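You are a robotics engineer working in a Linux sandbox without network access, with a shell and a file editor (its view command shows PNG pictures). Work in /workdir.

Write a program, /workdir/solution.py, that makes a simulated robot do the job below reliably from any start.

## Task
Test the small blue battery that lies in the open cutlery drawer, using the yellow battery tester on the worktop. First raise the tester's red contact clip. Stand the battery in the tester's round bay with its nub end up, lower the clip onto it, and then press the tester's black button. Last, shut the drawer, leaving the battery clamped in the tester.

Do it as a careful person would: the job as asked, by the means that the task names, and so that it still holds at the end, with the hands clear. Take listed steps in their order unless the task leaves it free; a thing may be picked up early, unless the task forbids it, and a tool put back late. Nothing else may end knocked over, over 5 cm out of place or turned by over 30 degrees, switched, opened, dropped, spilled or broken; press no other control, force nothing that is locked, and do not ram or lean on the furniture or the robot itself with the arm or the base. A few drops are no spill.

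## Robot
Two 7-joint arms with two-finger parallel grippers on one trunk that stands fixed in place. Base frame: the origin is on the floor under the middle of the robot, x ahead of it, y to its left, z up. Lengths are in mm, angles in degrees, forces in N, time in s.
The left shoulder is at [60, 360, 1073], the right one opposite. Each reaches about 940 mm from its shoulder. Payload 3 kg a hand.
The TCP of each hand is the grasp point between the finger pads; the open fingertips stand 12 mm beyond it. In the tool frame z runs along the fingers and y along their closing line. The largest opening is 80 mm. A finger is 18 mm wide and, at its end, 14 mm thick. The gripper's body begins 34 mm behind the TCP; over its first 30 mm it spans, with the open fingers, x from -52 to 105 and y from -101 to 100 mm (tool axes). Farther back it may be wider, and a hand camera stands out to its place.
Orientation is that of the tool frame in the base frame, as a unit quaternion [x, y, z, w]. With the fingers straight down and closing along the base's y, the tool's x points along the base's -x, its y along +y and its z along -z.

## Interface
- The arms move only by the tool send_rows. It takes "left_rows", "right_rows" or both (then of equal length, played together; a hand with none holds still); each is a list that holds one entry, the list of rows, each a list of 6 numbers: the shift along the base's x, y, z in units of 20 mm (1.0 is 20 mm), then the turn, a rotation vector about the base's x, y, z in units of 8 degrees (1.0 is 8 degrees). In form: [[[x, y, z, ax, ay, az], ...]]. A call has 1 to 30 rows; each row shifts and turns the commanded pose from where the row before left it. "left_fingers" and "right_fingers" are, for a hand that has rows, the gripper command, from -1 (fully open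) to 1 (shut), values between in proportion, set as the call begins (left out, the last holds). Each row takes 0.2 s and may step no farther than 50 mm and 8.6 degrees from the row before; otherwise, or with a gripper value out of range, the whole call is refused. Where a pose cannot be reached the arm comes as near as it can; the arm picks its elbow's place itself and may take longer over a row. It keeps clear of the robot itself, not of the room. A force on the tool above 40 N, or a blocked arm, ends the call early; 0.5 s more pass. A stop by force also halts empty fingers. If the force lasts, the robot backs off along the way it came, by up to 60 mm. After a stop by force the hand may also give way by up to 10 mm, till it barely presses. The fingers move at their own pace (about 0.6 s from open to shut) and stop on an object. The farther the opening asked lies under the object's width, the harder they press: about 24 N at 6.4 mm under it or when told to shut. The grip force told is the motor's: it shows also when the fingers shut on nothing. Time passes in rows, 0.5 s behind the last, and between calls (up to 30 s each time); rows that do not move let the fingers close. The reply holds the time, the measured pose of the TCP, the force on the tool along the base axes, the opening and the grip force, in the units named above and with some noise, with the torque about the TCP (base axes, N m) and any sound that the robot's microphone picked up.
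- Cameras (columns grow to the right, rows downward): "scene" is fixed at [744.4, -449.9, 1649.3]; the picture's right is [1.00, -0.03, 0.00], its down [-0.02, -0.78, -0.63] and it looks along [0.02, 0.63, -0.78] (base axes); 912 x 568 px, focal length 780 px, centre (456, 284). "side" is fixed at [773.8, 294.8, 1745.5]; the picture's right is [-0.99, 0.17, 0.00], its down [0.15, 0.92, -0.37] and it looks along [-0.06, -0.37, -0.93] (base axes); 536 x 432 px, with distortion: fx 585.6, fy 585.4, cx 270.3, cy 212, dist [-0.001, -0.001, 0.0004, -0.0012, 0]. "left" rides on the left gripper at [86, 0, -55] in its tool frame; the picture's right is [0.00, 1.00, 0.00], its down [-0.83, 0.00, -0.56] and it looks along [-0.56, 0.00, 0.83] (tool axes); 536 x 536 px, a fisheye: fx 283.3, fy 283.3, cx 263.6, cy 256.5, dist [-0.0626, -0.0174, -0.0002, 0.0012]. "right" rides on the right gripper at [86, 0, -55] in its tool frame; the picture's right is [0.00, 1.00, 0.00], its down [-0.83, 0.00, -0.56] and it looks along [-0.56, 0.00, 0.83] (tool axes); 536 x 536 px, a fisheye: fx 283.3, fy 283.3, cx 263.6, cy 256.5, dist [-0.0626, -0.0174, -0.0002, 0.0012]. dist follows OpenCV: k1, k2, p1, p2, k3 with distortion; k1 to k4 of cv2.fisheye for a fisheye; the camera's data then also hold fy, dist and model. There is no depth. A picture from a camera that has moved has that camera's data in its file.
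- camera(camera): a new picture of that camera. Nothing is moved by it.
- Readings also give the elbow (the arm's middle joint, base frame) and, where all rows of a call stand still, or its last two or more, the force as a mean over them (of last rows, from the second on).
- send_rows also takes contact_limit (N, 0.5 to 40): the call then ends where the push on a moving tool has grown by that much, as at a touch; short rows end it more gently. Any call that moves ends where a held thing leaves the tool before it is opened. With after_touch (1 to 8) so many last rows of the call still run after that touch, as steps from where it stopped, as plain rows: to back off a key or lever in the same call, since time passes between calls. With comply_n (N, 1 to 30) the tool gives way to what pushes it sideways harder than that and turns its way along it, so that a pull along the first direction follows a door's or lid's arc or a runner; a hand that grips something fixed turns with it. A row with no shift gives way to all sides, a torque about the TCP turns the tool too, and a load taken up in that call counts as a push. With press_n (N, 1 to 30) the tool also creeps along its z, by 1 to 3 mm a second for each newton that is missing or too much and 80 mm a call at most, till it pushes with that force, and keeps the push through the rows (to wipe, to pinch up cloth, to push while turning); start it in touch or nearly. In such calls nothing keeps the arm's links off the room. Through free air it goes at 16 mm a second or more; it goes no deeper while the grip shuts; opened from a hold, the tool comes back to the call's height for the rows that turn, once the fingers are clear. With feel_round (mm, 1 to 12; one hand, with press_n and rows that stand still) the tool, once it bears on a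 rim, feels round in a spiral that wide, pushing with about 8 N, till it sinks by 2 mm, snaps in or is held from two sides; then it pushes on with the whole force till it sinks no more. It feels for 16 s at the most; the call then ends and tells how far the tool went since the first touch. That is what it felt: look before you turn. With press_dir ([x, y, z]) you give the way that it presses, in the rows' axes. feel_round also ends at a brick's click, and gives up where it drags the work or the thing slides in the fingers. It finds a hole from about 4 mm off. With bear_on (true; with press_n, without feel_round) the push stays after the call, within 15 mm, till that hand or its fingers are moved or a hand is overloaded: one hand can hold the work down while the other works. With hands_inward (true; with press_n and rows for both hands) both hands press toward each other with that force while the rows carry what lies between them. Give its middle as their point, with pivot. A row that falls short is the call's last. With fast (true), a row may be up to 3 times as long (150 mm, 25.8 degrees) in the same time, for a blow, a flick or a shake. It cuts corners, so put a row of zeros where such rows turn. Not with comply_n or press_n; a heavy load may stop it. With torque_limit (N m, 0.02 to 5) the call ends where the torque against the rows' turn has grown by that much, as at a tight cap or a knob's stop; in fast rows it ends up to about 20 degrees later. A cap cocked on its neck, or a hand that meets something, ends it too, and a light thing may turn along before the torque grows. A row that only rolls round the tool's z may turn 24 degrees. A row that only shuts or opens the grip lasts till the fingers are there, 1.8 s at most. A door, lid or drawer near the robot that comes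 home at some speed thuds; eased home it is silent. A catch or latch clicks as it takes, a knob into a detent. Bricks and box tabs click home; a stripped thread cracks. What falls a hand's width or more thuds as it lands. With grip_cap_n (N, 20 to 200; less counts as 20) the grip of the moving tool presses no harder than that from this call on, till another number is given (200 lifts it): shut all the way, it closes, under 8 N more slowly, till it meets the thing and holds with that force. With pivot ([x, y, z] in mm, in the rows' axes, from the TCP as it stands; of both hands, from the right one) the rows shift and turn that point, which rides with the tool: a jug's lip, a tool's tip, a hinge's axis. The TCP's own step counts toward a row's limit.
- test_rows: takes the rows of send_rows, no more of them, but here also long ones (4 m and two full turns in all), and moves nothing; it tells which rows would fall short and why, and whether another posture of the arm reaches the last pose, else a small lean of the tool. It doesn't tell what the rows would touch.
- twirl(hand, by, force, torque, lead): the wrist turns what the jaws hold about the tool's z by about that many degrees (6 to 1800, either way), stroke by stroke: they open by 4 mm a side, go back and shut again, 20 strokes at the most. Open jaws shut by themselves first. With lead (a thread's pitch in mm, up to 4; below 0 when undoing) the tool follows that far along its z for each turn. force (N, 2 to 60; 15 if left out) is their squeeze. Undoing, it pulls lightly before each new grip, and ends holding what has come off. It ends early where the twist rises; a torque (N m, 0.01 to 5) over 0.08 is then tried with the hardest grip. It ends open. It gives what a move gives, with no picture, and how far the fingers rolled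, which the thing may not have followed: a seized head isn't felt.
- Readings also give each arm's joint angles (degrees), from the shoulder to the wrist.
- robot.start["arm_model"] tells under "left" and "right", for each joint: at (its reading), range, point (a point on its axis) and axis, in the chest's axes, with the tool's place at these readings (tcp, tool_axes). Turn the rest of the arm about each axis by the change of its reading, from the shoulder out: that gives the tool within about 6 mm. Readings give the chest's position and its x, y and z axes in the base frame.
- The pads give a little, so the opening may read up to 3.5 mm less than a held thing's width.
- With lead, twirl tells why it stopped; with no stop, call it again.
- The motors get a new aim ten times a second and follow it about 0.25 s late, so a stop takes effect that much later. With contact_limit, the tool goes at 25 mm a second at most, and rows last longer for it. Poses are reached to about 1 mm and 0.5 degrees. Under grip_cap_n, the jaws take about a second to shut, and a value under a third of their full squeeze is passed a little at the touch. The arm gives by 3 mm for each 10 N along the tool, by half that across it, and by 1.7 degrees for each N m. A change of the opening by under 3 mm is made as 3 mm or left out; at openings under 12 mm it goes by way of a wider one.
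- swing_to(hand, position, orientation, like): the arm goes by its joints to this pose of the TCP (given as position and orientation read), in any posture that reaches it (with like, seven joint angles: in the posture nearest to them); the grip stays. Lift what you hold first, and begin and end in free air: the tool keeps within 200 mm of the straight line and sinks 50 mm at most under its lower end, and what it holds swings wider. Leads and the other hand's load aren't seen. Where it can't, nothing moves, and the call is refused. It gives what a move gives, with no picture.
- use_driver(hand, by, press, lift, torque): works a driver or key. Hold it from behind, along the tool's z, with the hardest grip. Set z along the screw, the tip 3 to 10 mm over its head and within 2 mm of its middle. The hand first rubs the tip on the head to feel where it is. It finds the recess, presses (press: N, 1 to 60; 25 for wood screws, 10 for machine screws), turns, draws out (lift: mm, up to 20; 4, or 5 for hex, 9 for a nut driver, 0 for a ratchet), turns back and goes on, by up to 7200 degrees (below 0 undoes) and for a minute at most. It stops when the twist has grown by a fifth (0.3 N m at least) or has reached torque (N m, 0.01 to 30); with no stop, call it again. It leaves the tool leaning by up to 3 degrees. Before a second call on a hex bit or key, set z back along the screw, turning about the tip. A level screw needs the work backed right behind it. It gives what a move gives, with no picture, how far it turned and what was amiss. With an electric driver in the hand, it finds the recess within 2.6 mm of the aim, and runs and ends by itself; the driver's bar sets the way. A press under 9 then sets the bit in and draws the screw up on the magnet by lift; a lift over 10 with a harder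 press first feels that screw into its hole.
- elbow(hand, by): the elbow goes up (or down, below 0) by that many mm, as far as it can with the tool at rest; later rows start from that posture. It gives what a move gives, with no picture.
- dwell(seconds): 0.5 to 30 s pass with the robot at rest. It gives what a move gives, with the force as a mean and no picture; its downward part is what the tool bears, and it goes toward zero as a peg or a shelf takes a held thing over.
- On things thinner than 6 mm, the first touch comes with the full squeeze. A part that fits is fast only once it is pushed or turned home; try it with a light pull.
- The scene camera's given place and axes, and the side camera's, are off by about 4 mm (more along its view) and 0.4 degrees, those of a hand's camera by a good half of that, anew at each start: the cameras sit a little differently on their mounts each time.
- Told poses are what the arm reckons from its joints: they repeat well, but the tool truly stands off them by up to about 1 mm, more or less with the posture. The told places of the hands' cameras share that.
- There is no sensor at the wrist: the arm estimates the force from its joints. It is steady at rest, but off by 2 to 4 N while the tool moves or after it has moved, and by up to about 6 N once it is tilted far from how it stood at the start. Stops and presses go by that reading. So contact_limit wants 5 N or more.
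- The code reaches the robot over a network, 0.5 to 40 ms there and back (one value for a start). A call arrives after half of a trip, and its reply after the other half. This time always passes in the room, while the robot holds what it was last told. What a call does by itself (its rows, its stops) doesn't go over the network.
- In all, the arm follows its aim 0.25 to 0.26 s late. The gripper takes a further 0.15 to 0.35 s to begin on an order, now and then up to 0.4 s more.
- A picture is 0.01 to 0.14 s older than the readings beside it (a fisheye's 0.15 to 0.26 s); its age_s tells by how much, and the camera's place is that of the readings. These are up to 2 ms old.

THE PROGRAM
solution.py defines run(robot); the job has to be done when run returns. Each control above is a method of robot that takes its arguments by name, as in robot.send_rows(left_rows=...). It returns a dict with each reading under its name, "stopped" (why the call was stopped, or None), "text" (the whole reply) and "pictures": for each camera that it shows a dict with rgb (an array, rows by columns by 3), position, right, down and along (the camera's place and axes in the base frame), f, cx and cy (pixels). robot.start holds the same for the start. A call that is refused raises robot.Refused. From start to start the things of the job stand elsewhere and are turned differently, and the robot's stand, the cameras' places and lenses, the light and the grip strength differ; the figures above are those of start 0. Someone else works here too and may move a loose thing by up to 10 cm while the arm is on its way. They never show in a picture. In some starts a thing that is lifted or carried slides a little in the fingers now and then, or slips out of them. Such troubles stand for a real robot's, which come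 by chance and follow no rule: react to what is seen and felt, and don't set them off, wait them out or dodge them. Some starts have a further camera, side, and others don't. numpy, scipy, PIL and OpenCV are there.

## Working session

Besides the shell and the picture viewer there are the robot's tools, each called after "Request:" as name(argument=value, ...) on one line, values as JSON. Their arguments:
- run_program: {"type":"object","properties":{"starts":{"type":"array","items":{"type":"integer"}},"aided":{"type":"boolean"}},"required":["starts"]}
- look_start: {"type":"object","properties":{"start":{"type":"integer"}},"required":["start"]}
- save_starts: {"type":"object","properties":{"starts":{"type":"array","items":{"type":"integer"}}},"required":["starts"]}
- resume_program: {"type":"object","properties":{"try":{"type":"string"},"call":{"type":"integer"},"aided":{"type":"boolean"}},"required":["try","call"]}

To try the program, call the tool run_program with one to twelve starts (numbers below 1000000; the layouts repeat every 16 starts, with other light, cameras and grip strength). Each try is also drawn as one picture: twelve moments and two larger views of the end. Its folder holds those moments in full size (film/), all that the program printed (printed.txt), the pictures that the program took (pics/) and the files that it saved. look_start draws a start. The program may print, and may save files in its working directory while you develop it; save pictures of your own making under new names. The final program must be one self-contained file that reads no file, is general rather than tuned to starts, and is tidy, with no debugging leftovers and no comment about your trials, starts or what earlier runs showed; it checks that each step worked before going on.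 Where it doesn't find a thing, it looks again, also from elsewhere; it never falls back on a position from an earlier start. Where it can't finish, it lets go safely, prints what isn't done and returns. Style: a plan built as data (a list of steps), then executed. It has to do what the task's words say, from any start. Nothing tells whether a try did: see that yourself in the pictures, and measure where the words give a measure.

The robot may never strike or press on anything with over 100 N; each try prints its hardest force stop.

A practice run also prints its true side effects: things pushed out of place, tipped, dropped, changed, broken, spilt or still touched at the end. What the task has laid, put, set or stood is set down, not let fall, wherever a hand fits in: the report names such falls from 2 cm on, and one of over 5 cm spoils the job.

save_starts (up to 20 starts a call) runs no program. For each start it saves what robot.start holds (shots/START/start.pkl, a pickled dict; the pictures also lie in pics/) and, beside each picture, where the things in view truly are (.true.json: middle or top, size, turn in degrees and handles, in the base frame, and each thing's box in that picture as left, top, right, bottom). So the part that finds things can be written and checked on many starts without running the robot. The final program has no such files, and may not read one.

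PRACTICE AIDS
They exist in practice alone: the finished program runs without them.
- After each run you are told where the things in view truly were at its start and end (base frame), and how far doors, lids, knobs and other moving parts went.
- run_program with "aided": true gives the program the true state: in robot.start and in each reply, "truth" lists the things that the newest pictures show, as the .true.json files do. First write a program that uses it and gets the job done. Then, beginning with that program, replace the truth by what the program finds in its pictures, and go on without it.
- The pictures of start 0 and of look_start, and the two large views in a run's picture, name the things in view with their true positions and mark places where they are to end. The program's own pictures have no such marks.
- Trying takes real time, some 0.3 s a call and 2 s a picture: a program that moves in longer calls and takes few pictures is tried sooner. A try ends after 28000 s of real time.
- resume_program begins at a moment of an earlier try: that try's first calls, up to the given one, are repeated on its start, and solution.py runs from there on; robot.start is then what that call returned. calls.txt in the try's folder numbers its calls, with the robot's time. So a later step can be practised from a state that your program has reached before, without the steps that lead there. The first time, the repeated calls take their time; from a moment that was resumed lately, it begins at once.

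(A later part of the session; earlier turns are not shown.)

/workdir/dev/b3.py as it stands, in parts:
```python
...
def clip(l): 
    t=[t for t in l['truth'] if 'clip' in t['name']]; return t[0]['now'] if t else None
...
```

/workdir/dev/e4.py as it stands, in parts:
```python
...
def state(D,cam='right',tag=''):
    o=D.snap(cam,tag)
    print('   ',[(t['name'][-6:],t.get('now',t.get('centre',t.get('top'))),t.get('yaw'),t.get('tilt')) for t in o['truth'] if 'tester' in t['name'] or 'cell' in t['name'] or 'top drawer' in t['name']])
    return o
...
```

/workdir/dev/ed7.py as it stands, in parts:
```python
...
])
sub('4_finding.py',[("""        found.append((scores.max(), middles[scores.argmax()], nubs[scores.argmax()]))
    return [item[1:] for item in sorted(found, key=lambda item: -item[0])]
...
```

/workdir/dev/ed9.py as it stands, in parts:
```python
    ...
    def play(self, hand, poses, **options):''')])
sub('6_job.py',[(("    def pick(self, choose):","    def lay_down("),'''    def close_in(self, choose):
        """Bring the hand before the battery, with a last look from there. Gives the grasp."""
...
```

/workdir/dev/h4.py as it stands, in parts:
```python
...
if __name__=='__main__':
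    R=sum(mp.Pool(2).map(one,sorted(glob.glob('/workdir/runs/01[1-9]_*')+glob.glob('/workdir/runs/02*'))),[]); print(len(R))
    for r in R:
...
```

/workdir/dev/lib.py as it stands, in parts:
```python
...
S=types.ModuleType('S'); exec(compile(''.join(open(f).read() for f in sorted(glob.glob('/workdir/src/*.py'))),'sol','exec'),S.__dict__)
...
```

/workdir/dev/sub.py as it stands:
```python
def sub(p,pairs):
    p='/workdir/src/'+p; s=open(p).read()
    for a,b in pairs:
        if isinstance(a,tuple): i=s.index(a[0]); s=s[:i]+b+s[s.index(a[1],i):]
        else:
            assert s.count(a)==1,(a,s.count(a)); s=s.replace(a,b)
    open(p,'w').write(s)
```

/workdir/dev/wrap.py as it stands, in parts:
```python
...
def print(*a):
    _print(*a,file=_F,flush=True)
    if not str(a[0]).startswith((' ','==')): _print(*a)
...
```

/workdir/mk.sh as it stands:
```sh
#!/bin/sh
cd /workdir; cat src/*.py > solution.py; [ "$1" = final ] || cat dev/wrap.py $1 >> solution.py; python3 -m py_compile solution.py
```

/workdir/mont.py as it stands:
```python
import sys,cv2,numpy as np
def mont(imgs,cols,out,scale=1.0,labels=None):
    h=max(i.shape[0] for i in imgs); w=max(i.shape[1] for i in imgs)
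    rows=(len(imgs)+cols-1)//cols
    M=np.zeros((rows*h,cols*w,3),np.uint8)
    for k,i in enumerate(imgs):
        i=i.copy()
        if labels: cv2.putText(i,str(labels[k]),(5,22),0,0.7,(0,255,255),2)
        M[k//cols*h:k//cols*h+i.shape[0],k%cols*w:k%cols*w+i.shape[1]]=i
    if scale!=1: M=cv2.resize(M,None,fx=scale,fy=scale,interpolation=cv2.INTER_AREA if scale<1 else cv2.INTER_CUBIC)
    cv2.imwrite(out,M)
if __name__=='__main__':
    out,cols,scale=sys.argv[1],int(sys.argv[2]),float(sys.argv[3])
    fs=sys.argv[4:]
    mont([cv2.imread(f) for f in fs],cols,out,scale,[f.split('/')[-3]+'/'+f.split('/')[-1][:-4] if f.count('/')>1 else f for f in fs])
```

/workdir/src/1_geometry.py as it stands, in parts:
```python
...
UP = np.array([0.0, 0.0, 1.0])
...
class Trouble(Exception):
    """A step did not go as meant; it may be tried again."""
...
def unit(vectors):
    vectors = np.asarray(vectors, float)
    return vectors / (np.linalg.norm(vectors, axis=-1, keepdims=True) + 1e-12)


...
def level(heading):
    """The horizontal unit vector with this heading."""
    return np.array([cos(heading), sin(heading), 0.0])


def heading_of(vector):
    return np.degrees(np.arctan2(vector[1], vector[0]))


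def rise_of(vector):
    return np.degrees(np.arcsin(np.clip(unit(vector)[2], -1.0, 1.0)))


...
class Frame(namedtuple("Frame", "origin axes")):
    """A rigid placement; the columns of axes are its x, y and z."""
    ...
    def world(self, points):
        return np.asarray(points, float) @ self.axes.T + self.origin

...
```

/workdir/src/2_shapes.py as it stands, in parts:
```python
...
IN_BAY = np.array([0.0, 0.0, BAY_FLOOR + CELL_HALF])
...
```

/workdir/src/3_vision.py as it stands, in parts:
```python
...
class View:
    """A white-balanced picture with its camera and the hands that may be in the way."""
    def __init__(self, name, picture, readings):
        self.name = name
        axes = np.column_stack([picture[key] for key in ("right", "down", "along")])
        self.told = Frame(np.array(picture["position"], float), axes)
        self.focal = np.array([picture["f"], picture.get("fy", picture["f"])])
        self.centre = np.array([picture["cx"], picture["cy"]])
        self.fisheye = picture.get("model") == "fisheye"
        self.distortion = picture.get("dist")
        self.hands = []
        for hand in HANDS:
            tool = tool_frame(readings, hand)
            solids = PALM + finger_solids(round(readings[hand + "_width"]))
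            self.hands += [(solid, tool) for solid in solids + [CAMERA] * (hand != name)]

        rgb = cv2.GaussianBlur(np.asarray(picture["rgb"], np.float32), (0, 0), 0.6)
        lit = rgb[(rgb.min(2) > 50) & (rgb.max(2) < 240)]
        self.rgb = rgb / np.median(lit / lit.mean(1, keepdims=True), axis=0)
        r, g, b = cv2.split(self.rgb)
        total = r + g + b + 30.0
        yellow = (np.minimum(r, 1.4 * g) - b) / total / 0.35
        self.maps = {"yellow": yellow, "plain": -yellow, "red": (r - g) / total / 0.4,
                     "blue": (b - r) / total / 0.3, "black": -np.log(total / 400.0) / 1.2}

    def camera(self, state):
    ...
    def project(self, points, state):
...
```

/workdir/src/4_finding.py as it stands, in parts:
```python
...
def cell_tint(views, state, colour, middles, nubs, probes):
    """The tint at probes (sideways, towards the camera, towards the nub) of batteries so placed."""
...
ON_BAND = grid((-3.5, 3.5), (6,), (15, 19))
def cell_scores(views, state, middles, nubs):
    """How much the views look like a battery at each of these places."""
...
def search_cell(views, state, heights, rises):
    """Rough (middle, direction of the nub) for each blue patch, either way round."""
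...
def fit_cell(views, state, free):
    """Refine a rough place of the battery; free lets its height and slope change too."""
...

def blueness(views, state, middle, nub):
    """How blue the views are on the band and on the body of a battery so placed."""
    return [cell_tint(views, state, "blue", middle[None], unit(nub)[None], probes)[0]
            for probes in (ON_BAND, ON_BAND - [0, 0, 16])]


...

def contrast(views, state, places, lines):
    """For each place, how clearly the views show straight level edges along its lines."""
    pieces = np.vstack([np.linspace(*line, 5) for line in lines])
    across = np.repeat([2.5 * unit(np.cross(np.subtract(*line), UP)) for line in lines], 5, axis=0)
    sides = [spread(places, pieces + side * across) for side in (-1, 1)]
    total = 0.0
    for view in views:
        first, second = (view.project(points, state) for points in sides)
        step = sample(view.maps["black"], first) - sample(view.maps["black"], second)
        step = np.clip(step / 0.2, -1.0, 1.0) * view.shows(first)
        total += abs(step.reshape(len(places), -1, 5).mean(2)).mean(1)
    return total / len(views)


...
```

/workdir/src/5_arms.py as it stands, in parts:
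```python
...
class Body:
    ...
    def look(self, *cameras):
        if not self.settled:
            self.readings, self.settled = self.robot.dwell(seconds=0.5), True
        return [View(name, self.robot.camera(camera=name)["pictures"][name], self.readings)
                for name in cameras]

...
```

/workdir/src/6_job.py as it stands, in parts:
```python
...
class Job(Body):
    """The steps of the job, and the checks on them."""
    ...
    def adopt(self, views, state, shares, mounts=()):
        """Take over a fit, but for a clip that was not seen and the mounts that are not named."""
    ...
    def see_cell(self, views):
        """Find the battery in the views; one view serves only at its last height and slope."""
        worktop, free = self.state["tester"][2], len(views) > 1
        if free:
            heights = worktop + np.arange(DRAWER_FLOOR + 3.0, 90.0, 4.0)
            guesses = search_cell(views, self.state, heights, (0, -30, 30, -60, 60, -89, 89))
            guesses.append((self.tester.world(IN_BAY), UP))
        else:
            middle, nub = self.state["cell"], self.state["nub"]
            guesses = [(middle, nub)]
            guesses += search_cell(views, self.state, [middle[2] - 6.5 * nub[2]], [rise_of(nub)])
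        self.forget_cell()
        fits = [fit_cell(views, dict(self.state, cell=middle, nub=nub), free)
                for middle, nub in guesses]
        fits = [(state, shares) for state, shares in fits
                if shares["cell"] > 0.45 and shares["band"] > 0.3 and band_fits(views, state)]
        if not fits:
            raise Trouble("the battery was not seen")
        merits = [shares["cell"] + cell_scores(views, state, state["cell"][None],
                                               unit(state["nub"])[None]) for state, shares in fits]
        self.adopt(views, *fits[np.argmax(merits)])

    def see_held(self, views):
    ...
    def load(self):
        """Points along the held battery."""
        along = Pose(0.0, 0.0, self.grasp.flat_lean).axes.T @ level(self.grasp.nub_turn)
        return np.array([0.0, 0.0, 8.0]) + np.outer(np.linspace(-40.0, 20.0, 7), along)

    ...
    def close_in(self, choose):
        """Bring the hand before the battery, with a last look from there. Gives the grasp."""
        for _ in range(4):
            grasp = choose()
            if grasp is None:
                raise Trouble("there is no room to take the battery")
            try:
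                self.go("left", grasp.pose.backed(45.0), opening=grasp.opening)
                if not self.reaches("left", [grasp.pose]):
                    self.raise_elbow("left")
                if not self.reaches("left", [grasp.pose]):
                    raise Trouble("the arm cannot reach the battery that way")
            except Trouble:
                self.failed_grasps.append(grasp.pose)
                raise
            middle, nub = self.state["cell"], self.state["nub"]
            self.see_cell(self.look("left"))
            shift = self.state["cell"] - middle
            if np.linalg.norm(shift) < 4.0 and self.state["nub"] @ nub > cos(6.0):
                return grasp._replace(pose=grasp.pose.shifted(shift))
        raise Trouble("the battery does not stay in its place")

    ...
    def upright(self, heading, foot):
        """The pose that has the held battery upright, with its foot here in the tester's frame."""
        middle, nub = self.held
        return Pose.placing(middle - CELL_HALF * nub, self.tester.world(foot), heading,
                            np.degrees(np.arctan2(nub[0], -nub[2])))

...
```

```bash
cd /workdir; cat runs/023_start314159/pics/043_left.json; echo; cat dev/lib.py | head -30; cd dev; cat > h7.py <<'EOF'
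from lib import *
import json
from scipy.spatial.transform import Rotation
def view(p):
    pic=json.load(open(p+'.json')); pic['rgb']=cv2.imread(p+'.png')[...,::-1]
    A=np.column_stack([pic['right'],pic['down'],pic['along']])
    B=np.column_stack([[0,1,0],S.unit([-0.8269,0,-0.5624]),S.LENS_AXIS])
    R=A@np.linalg.inv(B); o=np.array(pic['position'])-R@S.LENS
    rd={'left_position':o,'left_orientation':Rotation.from_matrix(R).as_quat(),'left_width':26,'right_position':[560,-340,1180],'right_orientation':[0,1,0,0],'right_width':80}
    print(o,S.heading_of(R[:,1])-90,np.degrees(np.arctan2(R[2,0],-R[2,2])))
    return S.View('left',pic,rd)
L=pickle.load(open(glob.glob('/workdir/runs/024*')[0]+'/log.pkl','rb'))
st=dict([l for l in L if 'cell' in l['est']][0]['est'])
v=view('/workdir/runs/023_start314159/pics/043_left')
print(st['cell'],st['nub'])
m,n=st['cell'],st['nub']
for m_,n_ in [(m,n)]+S.search_cell([v],st,[m[2]],[0]):
    s,q=S.fit_cell([v],dict(st,cell=m_,nub=n_),False)
    print(s['cell'].round(1),round(S.heading_of(s['nub'])),q,S.blueness([v],s,s['cell'],s['nub']))
im=cv2.imread('/workdir/runs/023_start314159/pics/043_left.png')[200:330,200:330]
cv2.imwrite('/workdir/v/a.png',cv2.resize(im,None,fx=5,fy=5,interpolation=cv2.INTER_CUBIC))
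EOF
python3 h7.py
```

```text
{"position": [502.0, 79.9, 830.7], "right": [0.0213, 0.9998, -0.0007], "down": [0.4008, -0.0079, 0.9161], "along": [0.9159, -0.0198, -0.4008], "f": 283.3, "cx": 263.6, "cy": 256.5, "fy": 283.3, "dist": [-0.0626, -0.0174, -0.0002, 0.0012], "model": "fisheye", "age_s": 0.212}
import glob,types,sys,pickle,numpy as np,cv2
sys.path.insert(0,'/workdir')
from mont import mont
np.set_printoptions(precision=2,suppress=True,linewidth=170)
S=types.ModuleType('S'); exec(compile(''.join(open(f).read() for f in sorted(glob.glob('/workdir/src/*.py'))),'sol','exec'),S.__dict__)
def logviews(run):
    L=pickle.load(open(f'/workdir/runs/{run}/log.pkl','rb'))
    for l in L: l['view']=S.View(l['cam'],l['pic'],l['state'])
    return L
def overlay(view,state,things,size=480,reach=1.0):
    ms=S.match_outlines(view,state,things,reach); parts=S.placed_parts(state)
    if not ms: return np.zeros((size,size,3),np.uint8)
    px=np.vstack([m.pixels for m in ms]); c=(px.min(0)+px.max(0))/2; h=(px.max(0)-px.min(0)).max()/2+8; k=size/2/h
    M=np.array([[k,0,size/2-k*c[0]],[0,k,size/2-k*c[1]]])
    im=cv2.warpAffine((np.clip(view.rgb/255,0,1)**.7*255).astype(np.uint8)[...,::-1],M,(size,size),flags=cv2.INTER_CUBIC)
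    for m in ms:
        a=view.project(parts[m.part][2].world(m.points),state); e=S.misses(m,state,parts)
        for p,w,d in zip(a,m.weights,e):
            q=M@[*p,1]; cv2.circle(im,(int(q[0]*16),int(q[1]*16)),20,(0,255,0) if w>.2 and abs(d)<1 else (255,0,255),-1,cv2.LINE_AA,4)
    return im
[604.06  77.72 829.9 ] -1.220459610860587 -32.14947521424121
[631.67  76.9  784.16] [-1.    0.02  0.  ]
[630.8  77.9 784.2] 178 {'cell': np.float64(0.8032786885245902), 'band': np.float64(0.7884615384615384)} [np.float32(0.099493265), np.float32(0.68178177)]
[631.6  77.8 784.2] -2 {'cell': np.float64(0.7209302325581395), 'band': np.float64(1.0)} [np.float32(0.39959043), np.float32(0.6379031)]
[599.4  78.1 784.2] -178 {'cell': np.float64(0.47540983606557374), 'band': np.float64(0.057692307692307696)} [np.float32(0.12859496), np.float32(1.0)]
[648.8  77.1 784.2] 177 {'cell': np.float64(0.2711864406779661), 'band': np.float64(0.5384615384615384)} [np.float32(0.64772594), np.float32(0.41109166)]
[655.3  77.1 784.2] -2 {'cell': np.float64(0.5), 'band': np.float64(0.041666666666666664)} [np.float32(0.01991998), np.float32(0.105634354)]
```

View /workdir/v/a.png

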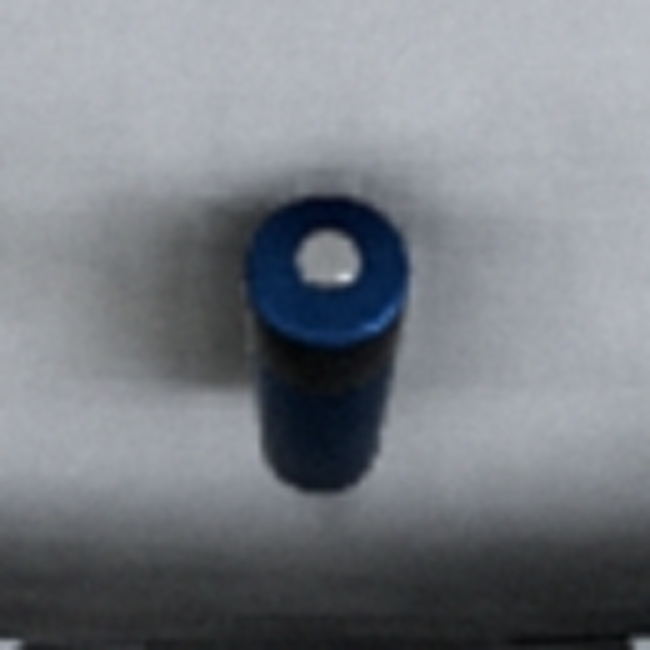

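```bash
cd /workdir/dev; cat > h7.py <<'EOF'
from lib import *
import json
from scipy.spatial.transform import Rotation
def view(p,w=80):
    pic=json.load(open(p+'.json')); pic['rgb']=cv2.imread(p+'.png')[...,::-1]
    A=np.column_stack([pic['right'],pic['down'],pic['along']])
    B=np.column_stack([[0,1,0],S.unit([-0.8269,0,-0.5624]),S.LENS_AXIS])
    R=A@np.linalg.inv(B); o=np.array(pic['position'])-R@S.LENS
    rd={'left_position':o,'left_orientation':Rotation.from_matrix(R).as_quat(),'left_width':w,'right_position':[560,-340,1180],'right_orientation':[0,1,0,0],'right_width':80}
    return S.View('left',pic,rd)
if __name__=='__main__':
    L=pickle.load(open(glob.glob('/workdir/runs/024*')[0]+'/log.pkl','rb'))
    st=dict([l for l in L if 'cell' in l['est']][0]['est']); ims=[]
    for pair in (('034','038'),('048','052')):
        V=[view('/workdir/runs/023_start314159/pics/%s_left'%n) for n in pair]
        heights = st['tester'][2] + np.arange(S.DRAWER_FLOOR + 3.0, 90.0, 4.0)
        for m_,n_ in S.search_cell(V,st,heights,(0, -30, 30, -60, 60, -89, 89)):
            s,q=S.fit_cell(V,dict(st,cell=m_,nub=n_),True)
            print(m_,round(S.heading_of(n_)),round(S.rise_of(n_)),'->',s['cell'].round(1),round(S.heading_of(s['nub'])),round(S.rise_of(s['nub'])),{k:round(float(x),2) for k,x in q.items()},np.array(S.blueness(V,s,s['cell'],s['nub'])),S.cell_scores(V,s,s['cell'][None],S.unit(s['nub'])[None]))
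        for v in V:
            c=v.project(np.array([632,78,785.]),st).astype(int); ims.append(cv2.resize(np.clip(v.rgb[c[1]-25:c[1]+25,c[0]-25:c[0]+25,::-1]*1.4,0,255).astype(np.uint8),(300,300),interpolation=cv2.INTER_CUBIC))
    mont(ims,4,'/workdir/v/a.png')
EOF
python3 h7.py
```

```text
[630.47  76.47 784.16] -174 0 -> [631.7  76.9 784.2] 179 0 {'cell': 0.91, 'band': 0.83} [0.49 0.96] [0.81]
[635.43  77.15 784.16] 0 0 -> [633.6  76.9 784.2] -1 0 {'cell': 0.87, 'band': 0.95} [0.46 0.93] [0.87]
[630.74  76.08 784.16] -174 0 -> [631.8  76.8 784.2] 178 0 {'cell': 0.95, 'band': 0.82} [0.48 0.98] [0.82]
[635.7   76.76 784.16] 0 0 -> [633.8  76.8 784.2] -1 0 {'cell': 0.86, 'band': 0.98} [0.53 0.94] [0.85]
```

View /workdir/v/a.png

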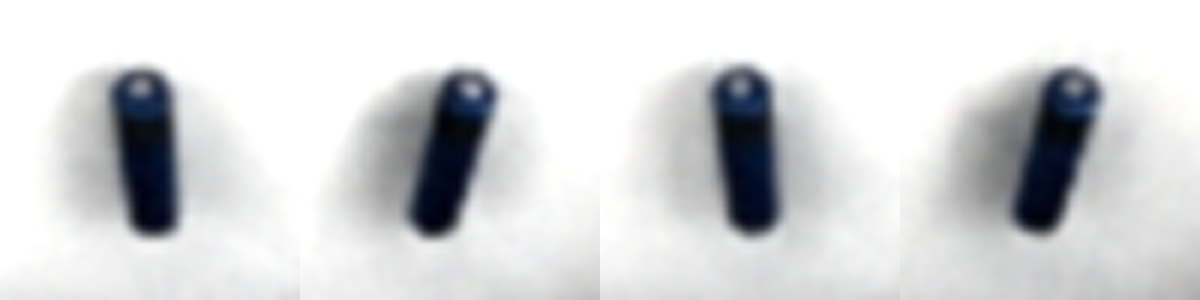

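```bash
cd /workdir/dev; cat > h8.py <<'EOF'
from lib import *
import multiprocessing as mp, h7
def feats(V,st,c,n):
    out=[]
    for v in V:
        r,g,b=cv2.split(v.rgb); v.maps['lin']=(b-r)/255
    for sg in (1,-1):
        best=None
        for sh in ((0,) if sg>0 else (0,-3)):
            s,q=S.fit_cell(V,dict(st,cell=c+sh*n,nub=sg*n),len(V)>1)
            m,nb=s['cell'][None],S.unit(s['nub'])[None]
            f=[q['cell'],q['band'],S.cell_scores(V,s,m,nb)[0],*S.blueness(V,s,s['cell'],s['nub'])]
            f+=[S.cell_tint(V,s,'lin',m,nb,p)[0] for p in (S.ON_BAND,S.ON_BAND-[0,0,16],S.ON_BAND*[1,1,-1])]
            f+=[np.linalg.norm(s['cell']-c)]
            if best is None or f[0]+f[2]>best[0]+best[2]: best=f
        out.append(best)
    return np.array(out,float)
def one(d):
    out=[]
    try: L=pickle.load(open(d+'/log.pkl','rb')); F=pickle.load(open(d+'/fits.pkl','rb'))
    except Exception: return out
    seen=set()
    for f in F:
        if 'tester' in f['slack'] or tuple(f['pics']) in seen: continue
        seen.add(tuple(f['pics'])); l=L[f['pics'][-1]]
        T={t['name']:t for i in f['pics'] for t in L[i]['truth'] or []}
        if 'alkaline cell' not in T: continue
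        c=T['alkaline cell']
        if abs(c['centre'][2]-785)>2: continue
        V=[S.View(L[i]['cam'],L[i]['pic'],L[i]['state']) for i in f['pics']]
        out.append((d[14:],f['pics'],feats(V,dict(l['est']),np.array(c['centre'],float),S.level(c['yaw']))))
    return out
if __name__=='__main__':
    R=sum(mp.Pool(2).map(one,sorted(glob.glob('/workdir/runs/01[1-9]_*')+glob.glob('/workdir/runs/02[04]*'))),[])
    L=pickle.load(open(glob.glob('/workdir/runs/024*')[0]+'/log.pkl','rb'))
    st=dict([l for l in L if 'cell' in l['est']][0]['est'])
    for pair in (('034','038'),('048','052'),('043',)):
        V=[h7.view('/workdir/runs/023_start314159/pics/%s_left'%n,80 if len(pair)>1 else 26) for n in pair]
        R.append(('314159',pair,feats(V,st,np.array([632,78,784.2]),S.level(179))))
    pickle.dump(R,open('/tmp/pol.pkl','wb')); print(len(R))
EOF
time python3 h8.py; python3 - <<'EOF'
import pickle,numpy as np
np.set_printoptions(precision=2,suppress=True,linewidth=170)
R=pickle.load(open('/tmp/pol.pkl','rb')); X=np.array([r[2] for r in R]); ok=X[:,0,0]>0.45
R=[r for r,o in zip(R,ok) if o]; X=X[ok]; print(len(R))
e=1e-6
for n,f in (('merit',X[...,0]+X[...,2]),('norm ratio',X[...,3]/(X[...,4]+e)),('lin band/mid',X[...,5]/(X[...,6]+e)),('lin band/other end',X[...,5]/(X[...,7]+e))):
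    print(n,'right',np.sort(f[:,0])[[0,len(f)//2,-5,-4,-3,-2,-1]],'wrong',np.sort(f[:,1])[[0,1,2,3,4,5,6,len(f)//2]],'diff',np.sort(abs(f[:,0]-f[:,1])*np.sign((f[:,0]-f[:,1])*(1 if n=='merit' else -1)))[:6])
for r in R[-3:]: print(r[0],r[1]); print(r[2]*[1,1,1,1,1,255,255,255,1])
EOF
```

```text
241
241
merit right [0.93 2.24 2.49 2.49 2.49 2.49 2.49] wrong [0.71 0.73 0.73 0.8  0.82 0.92 0.93 1.35] diff [-0.11 -0.04 -0.02  0.    0.01  0.02]
norm ratio right [0.   0.11 0.48 0.51 0.53 0.54 0.55] wrong [0.04 0.07 0.47 0.48 0.5  0.52 0.53 1.  ] diff [-0.02 -0.01  0.01  0.01  0.02  0.08]
lin band/mid right [0.   0.05 0.41 0.43 0.43 0.49 0.5 ] wrong [0.07 0.12 0.51 0.53 0.53 0.55 0.56 0.98] diff [0.04 0.09 0.18 0.18 0.2  0.22]
lin band/other end right [0.   0.05 0.45 0.63 0.66 0.67 0.68] wrong [ 0.84  1.53  1.6   1.61  1.67  1.8   2.44 13.77] diff [0.68 0.86 0.93 0.94 1.04 1.65]
314159 ('034', '038')
[[ 0.91  0.83  0.81  0.49  0.96  9.66 22.59 14.48  1.1 ]
 [ 0.87  0.97  0.86  0.46  0.93 12.92 21.25  8.47  1.96]]
314159 ('048', '052')
[[ 0.95  0.81  0.82  0.48  0.98 10.04 23.46 15.82  1.21]
 [ 0.86  0.98  0.85  0.53  0.94 13.97 21.49  8.34  2.17]]
314159 ('043',)
[[ 0.75  0.79  0.69  0.1   0.68  2.54 22.   15.95  1.25]
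 [ 0.76  1.    0.58  0.38  0.63 14.82 21.11  3.19  0.37]]
real	0m29.505s
user	0m53.014s
sys	0m0.:00s
```

```bash
cd /workdir/dev; python3 h4.py 2>&1 | tail -8; cat > /tmp/e.py <<'EOF'
from sub import sub
sub('3_vision.py',[('''                     "blue": (b - r) / total / 0.3, "black": -np.log(total / 400.0) / 1.2}
''','''                     "blue": (b - r) / total / 0.3, "raw blue": (b - r) / 255.0,
                     "black": -np.log(total / 400.0) / 1.2}
''')])
sub('4_finding.py',[(('def blueness(','def contrast('),'''def blueness(views, state, colour, middle, nub):
    """How blue the views are on the band, the middle and the foot of a battery so placed."""
    return [cell_tint(views, state, colour, middle[None], unit(nub)[None], ON_BAND - down * UP)[0]
            for down in (0, 16, 34)]


def band_fits(views, state):
    """Whether the battery stops being blue towards the end that is taken for its nub."""
    band, body, _ = blueness(views, state, "raw blue", state["cell"], state["nub"])
    return band < 0.6 * body


def cell_merit(views, state, shares):
    """How well a fit of the battery agrees with the views, also on which end is which."""
    band, _, foot = blueness(views, state, "raw blue", state["cell"], state["nub"])
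    looks = cell_scores(views, state, state["cell"][None], unit(state["nub"])[None])[0]
    return shares["cell"] + looks + (foot - band) / (foot + band + 0.02)


def shows_cell_in_bay(view, state):
    """Whether the view shows blue over the bay, and none where the band is with the nub up."""
    middle = Frame.upright(*state["tester"]).world(IN_BAY)
    band, body, _ = blueness([view], state, "blue", middle, UP)
    return body > 0.6 and band < 0.45


''')])
sub('6_job.py',[("            guesses = [(middle, nub)]\n","            guesses = [(middle, nub), (middle, -nub)]\n"),
('''        merits = [shares["cell"] + cell_scores(views, state, state["cell"][None],
                                               unit(state["nub"])[None]) for state, shares in fits]
        self.adopt(views, *fits[np.argmax(merits)])
''','''        self.adopt(views, *max(fits, key=lambda fit: cell_merit(views, *fit)))
'''),
('''                raise Trouble("there is no room to take the battery")
            try:
''','''                raise Trouble("there is no room to take the battery")
            middle, nub = self.state["cell"], self.state["nub"]
            try:
'''),
('''                    raise Trouble("the arm cannot reach the battery that way")
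            except Trouble:
                self.failed_grasps.append(grasp.pose)
                raise
            middle, nub = self.state["cell"], self.state["nub"]
            self.see_cell(self.look("left"))
''','''                    raise Trouble("the arm cannot reach the battery that way")
                self.see_cell(self.look("left"))
            except Trouble:
                self.failed_grasps.append(grasp.pose)
                raise
''')])
EOF
PYTHONPATH=. python3 /tmp/e.py; sed -i "s#glob.glob('/workdir/runs/02\*')#glob.glob('/workdir/runs/02[04]*')#" h4.py; python3 h4.py 2>&1 | tail -12
cat > h9.py <<'EOF'
from lib import *
import multiprocessing as mp
def one(d):
    out=[]; L=pickle.load(open(d+'/log.pkl','rb')); F=pickle.load(open(d+'/fits.pkl','rb'))
    for f in F:
        if 'tester' in f['slack'] and 'cell' in f['slack'] and len(f['pics'])==2 and f['q']['cell']>0.35:
            V=[S.View(L[i]['cam'],L[i]['pic'],L[i]['state']) for i in f['pics']]; s=f['end']
            a=S.blueness(V,s,'raw blue',s['cell'],s['nub']); b=S.blueness(V,s,'blue',s['cell'],s['nub'])
            out.append((a[0]/a[1],b[0]/b[1]))
    return out
if __name__=='__main__':
    R=np.array(sum(mp.Pool(2).map(one,sorted(glob.glob('/workdir/runs/01[3-9]_*')+glob.glob('/workdir/runs/02[04]*'))),[])); print(len(R),np.sort(R,0)[-4:].T)
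EOF
python3 h9.py
```

```text
    R=sum(mp.Pool(2).map(one,sorted(glob.glob('/workdir/runs/01[1-9]_*')+glob.glob('/workdir/runs/02*'))),[]); print(len(R))
          ~~~~~~~~~~~~~~^^^^^^^^^^^^^^^^^^^^^^^^^^^^^^^^^^^^^^^^^^^^^^^^^^^^^^^^^^^^^^^^^^^^^^^^^^^^^^^^^
    return self._map_async(func, iterable, mapstar, chunksize).get()
           ~~~~~~~~~~~~~~~~~~~~~~~~~~~~~~~~~~~~~~~~~~~~~~~~~~~~~~~^^
    raise self._value
FileNotFoundError: [Errno 2] No such file or directory: '/workdir/runs/019_start48/log.pkl'
The above exception was the direct cause of the following exception:

Traceback (most recent call last):
  File "/workdir/dev/h4.py", line 19, in <module>
    R=sum(mp.Pool(2).map(one,sorted(glob.glob('/workdir/runs/01[1-9]_*')+glob.glob('/workdir/runs/02[04]*'))),[]); print(len(R))
          ~~~~~~~~~~~~~~^^^^^^^^^^^^^^^^^^^^^^^^^^^^^^^^^^^^^^^^^^^^^^^^^^^^^^^^^^^^^^^^^^^^^^^^^^^^^^^^^^^^^
FileNotFoundError: [Errno 2] No such file or directory: '/workdir/runs/019_start48/log.pkl'multiprocessing.pool.RemoteTraceback: 
"""
Traceback (most recent call last):
  File "/workdir/dev/h9.py", line 4, in one
    out=[]; L=pickle.load(open(d+'/log.pkl','rb')); F=pickle.load(open(d+'/fits.pkl','rb'))
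                          ~~~~^^^^^^^^^^^^^^^^^^^
FileNotFoundError: [Errno 2] No such file or directory: '/workdir/runs/019_start48/log.pkl'
"""

The above exception was the direct cause of the following exception:

Traceback (most recent call last):
  File "/workdir/dev/h9.py", line 12, in <module>
    R=np.array(sum(mp.Pool(2).map(one,sorted(glob.glob('/workdir/runs/01[3-9]_*')+glob.glob('/workdir/runs/02[04]*'))),[])); print(len(R),np.sort(R,0)[-4:].T)
                   ~~~~~~~~~~~~~~^^^^^^^^^^^^^^^^^^^^^^^^^^^^^^^^^^^^^^^^^^^^^^^^^^^^^^^^^^^^^^^^^^^^^^^^^^^^^^^^^^^^^
FileNotFoundError: [Errno 2] No such file or directory: '/workdir/runs/019_start48/log.pkl'
```

```bash
cd /workdir/dev; sed -i "s#sorted(glob.glob('/workdir/runs/01\[\([0-9]\)-9\]_\*')+glob.glob('/workdir/runs/02\[04\]\*'))#[p[:-8] for p in sorted(glob.glob('/workdir/runs/01[\1-9]_*/log.pkl')+glob.glob('/workdir/runs/0[2-9]*/log.pkl'))]#" h4.py h9.py; python3 h4.py 2>&1 | tail -12; python3 h9.py 2>&1 | tail -3; python3 - <<'EOF'
from lib import *
import h7
L=pickle.load(open(glob.glob('/workdir/runs/024*')[0]+'/log.pkl','rb')); start=pickle.load(open(glob.glob('/workdir/runs/024*')[0]+'/fail.pkl','rb'))[1]
class Rb: pass
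Rb.start=dict(start,pictures={'left':0}); J=S.Job(Rb)
for pair in (('034','038'),('048','052'),('043',)):
    J.state=dict([l for l in L if 'cell' in l['est']][0]['est']); J.state['nub']=-J.state['nub']
    J.see_cell([h7.view('/workdir/runs/023_start314159/pics/%s_left'%n,80 if len(pair)>1 else 26) for n in pair]); print(pair,J.state['cell'],J.state['nub'])
EOF
```

```text
017_start29 [27] [-0.5  1.6  0.7] -36 82
017_start29 [43, 44] not seen
017_start29 [47, 48] not seen
017_start29 [51, 52] not seen
017_start29 [55, 56] not seen
017_start29 [59, 60] not seen
017_start29 [63, 64] not seen
017_start29 [67] [0.2 3.4 1.2] 0 0
017_start29 [69, 70] not seen
017_start29 [73, 74] not seen
017_start29 [78, 79] not seen
017_start29 [82, 83] not seen
61 [[0.08 0.08 0.09 0.09]
 [0.13 0.13 0.14 0.23]]
('034', '038') [631.67  76.94 784.16] [-1.    0.02  0.  ]
('048', '052') [631.84  76.8  784.16] [-1.    0.03  0.  ]
('043',) [630.82  77.92 784.16] [-1.    0.03  0.  ]
```

```bash
cd /workdir/dev; python3 h4.py > /tmp/new.txt 2>&1; sed "s#^from lib import \*#from lib import *\nS=types.ModuleType('S'); exec(open('/workdir/dev/final_v1.py').read(),S.__dict__)#" h4.py > h4old.py; python3 h4old.py > /tmp/old.txt 2>&1; head -1 /tmp/new.txt; wc -l /tmp/old.txt /tmp/new.txt; diff /tmp/old.txt /tmp/new.txt; echo; cut -d' ' -f1 /tmp/new.txt | sort | uniq -c; grep -v "^017" /tmp/new.txt
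```

```text
322
  84 /tmp/old.txt
  82 /tmp/new.txt
 166 total
3d2
< 011_start0 [18, 19] [-5.5 -0.8 -0.4] 1 0
8d6
< 012_start15 [9, 10] [ 0.9  0.5 -0.5] 180 0
72c70
< 017_start29 [26] [0.1 0.9 0.7] -37 82
---
> 017_start29 [26] [0.  0.9 0.7] -38 82

      1 011_start0
      2 011_start10
      2 012_start10
      2 014_start25
     10 015_start10
      3 016_start24
     16 017_start25
     29 017_start27
     16 017_start29
      1 322
322
011_start0 [11] not seen
011_start10 [13, 14] [-1.5 -2.7 -0.1] 1 0
011_start10 [17, 18] [-1.3 -2.8 -0.1] 1 0
012_start10 [9, 10] [-1.6 -2.8 -1.2] 1 0
012_start10 [11, 12] [-2.1 -2.4 -1.2] 0 0
014_start25 [11] [-0.4 -0.7  1.5] 2 -26
014_start25 [12] [ 0.1 -0.6  1.5] 1 -22
015_start10 [9, 10] [-1.5 -2.8 -0.4] 1 0
015_start10 [17, 18] not seen
015_start10 [19, 20] not seen
015_start10 [21, 22] not seen
015_start10 [24, 25] not seen
015_start10 [26, 27] not seen
015_start10 [28, 29] not seen
015_start10 [31, 32] not seen
015_start10 [33, 34] not seen
015_start10 [35, 36] not seen
016_start24 [40] [ 0.1 -2.1  2.3] 0 -7
016_start24 [41] [ 0.2 -2.2  2.3] 1 -6
016_start24 [42] not seen
```

```bash
cd /workdir; awk 'length>100{print FILENAME": "FNR": "length}' src/*.py; ./mk.sh final; grep -c "development harness" solution.py; md5sum solution.py; cp solution.py dev/final_v2.py; python3 -c "
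import random; random.seed(7)
print([random.randrange(2000,62000)*16+k for k in (15,15,8,3,0,7,10,1,12,14,9,2)])"
```

```text
0
457e33d9d444be8044aaffc8742441e9  solution.py
[371567, 190191, 446008, 714547, 82624, 107959, 893178, 593905, 130700, 415454, 643097, 92818]
```

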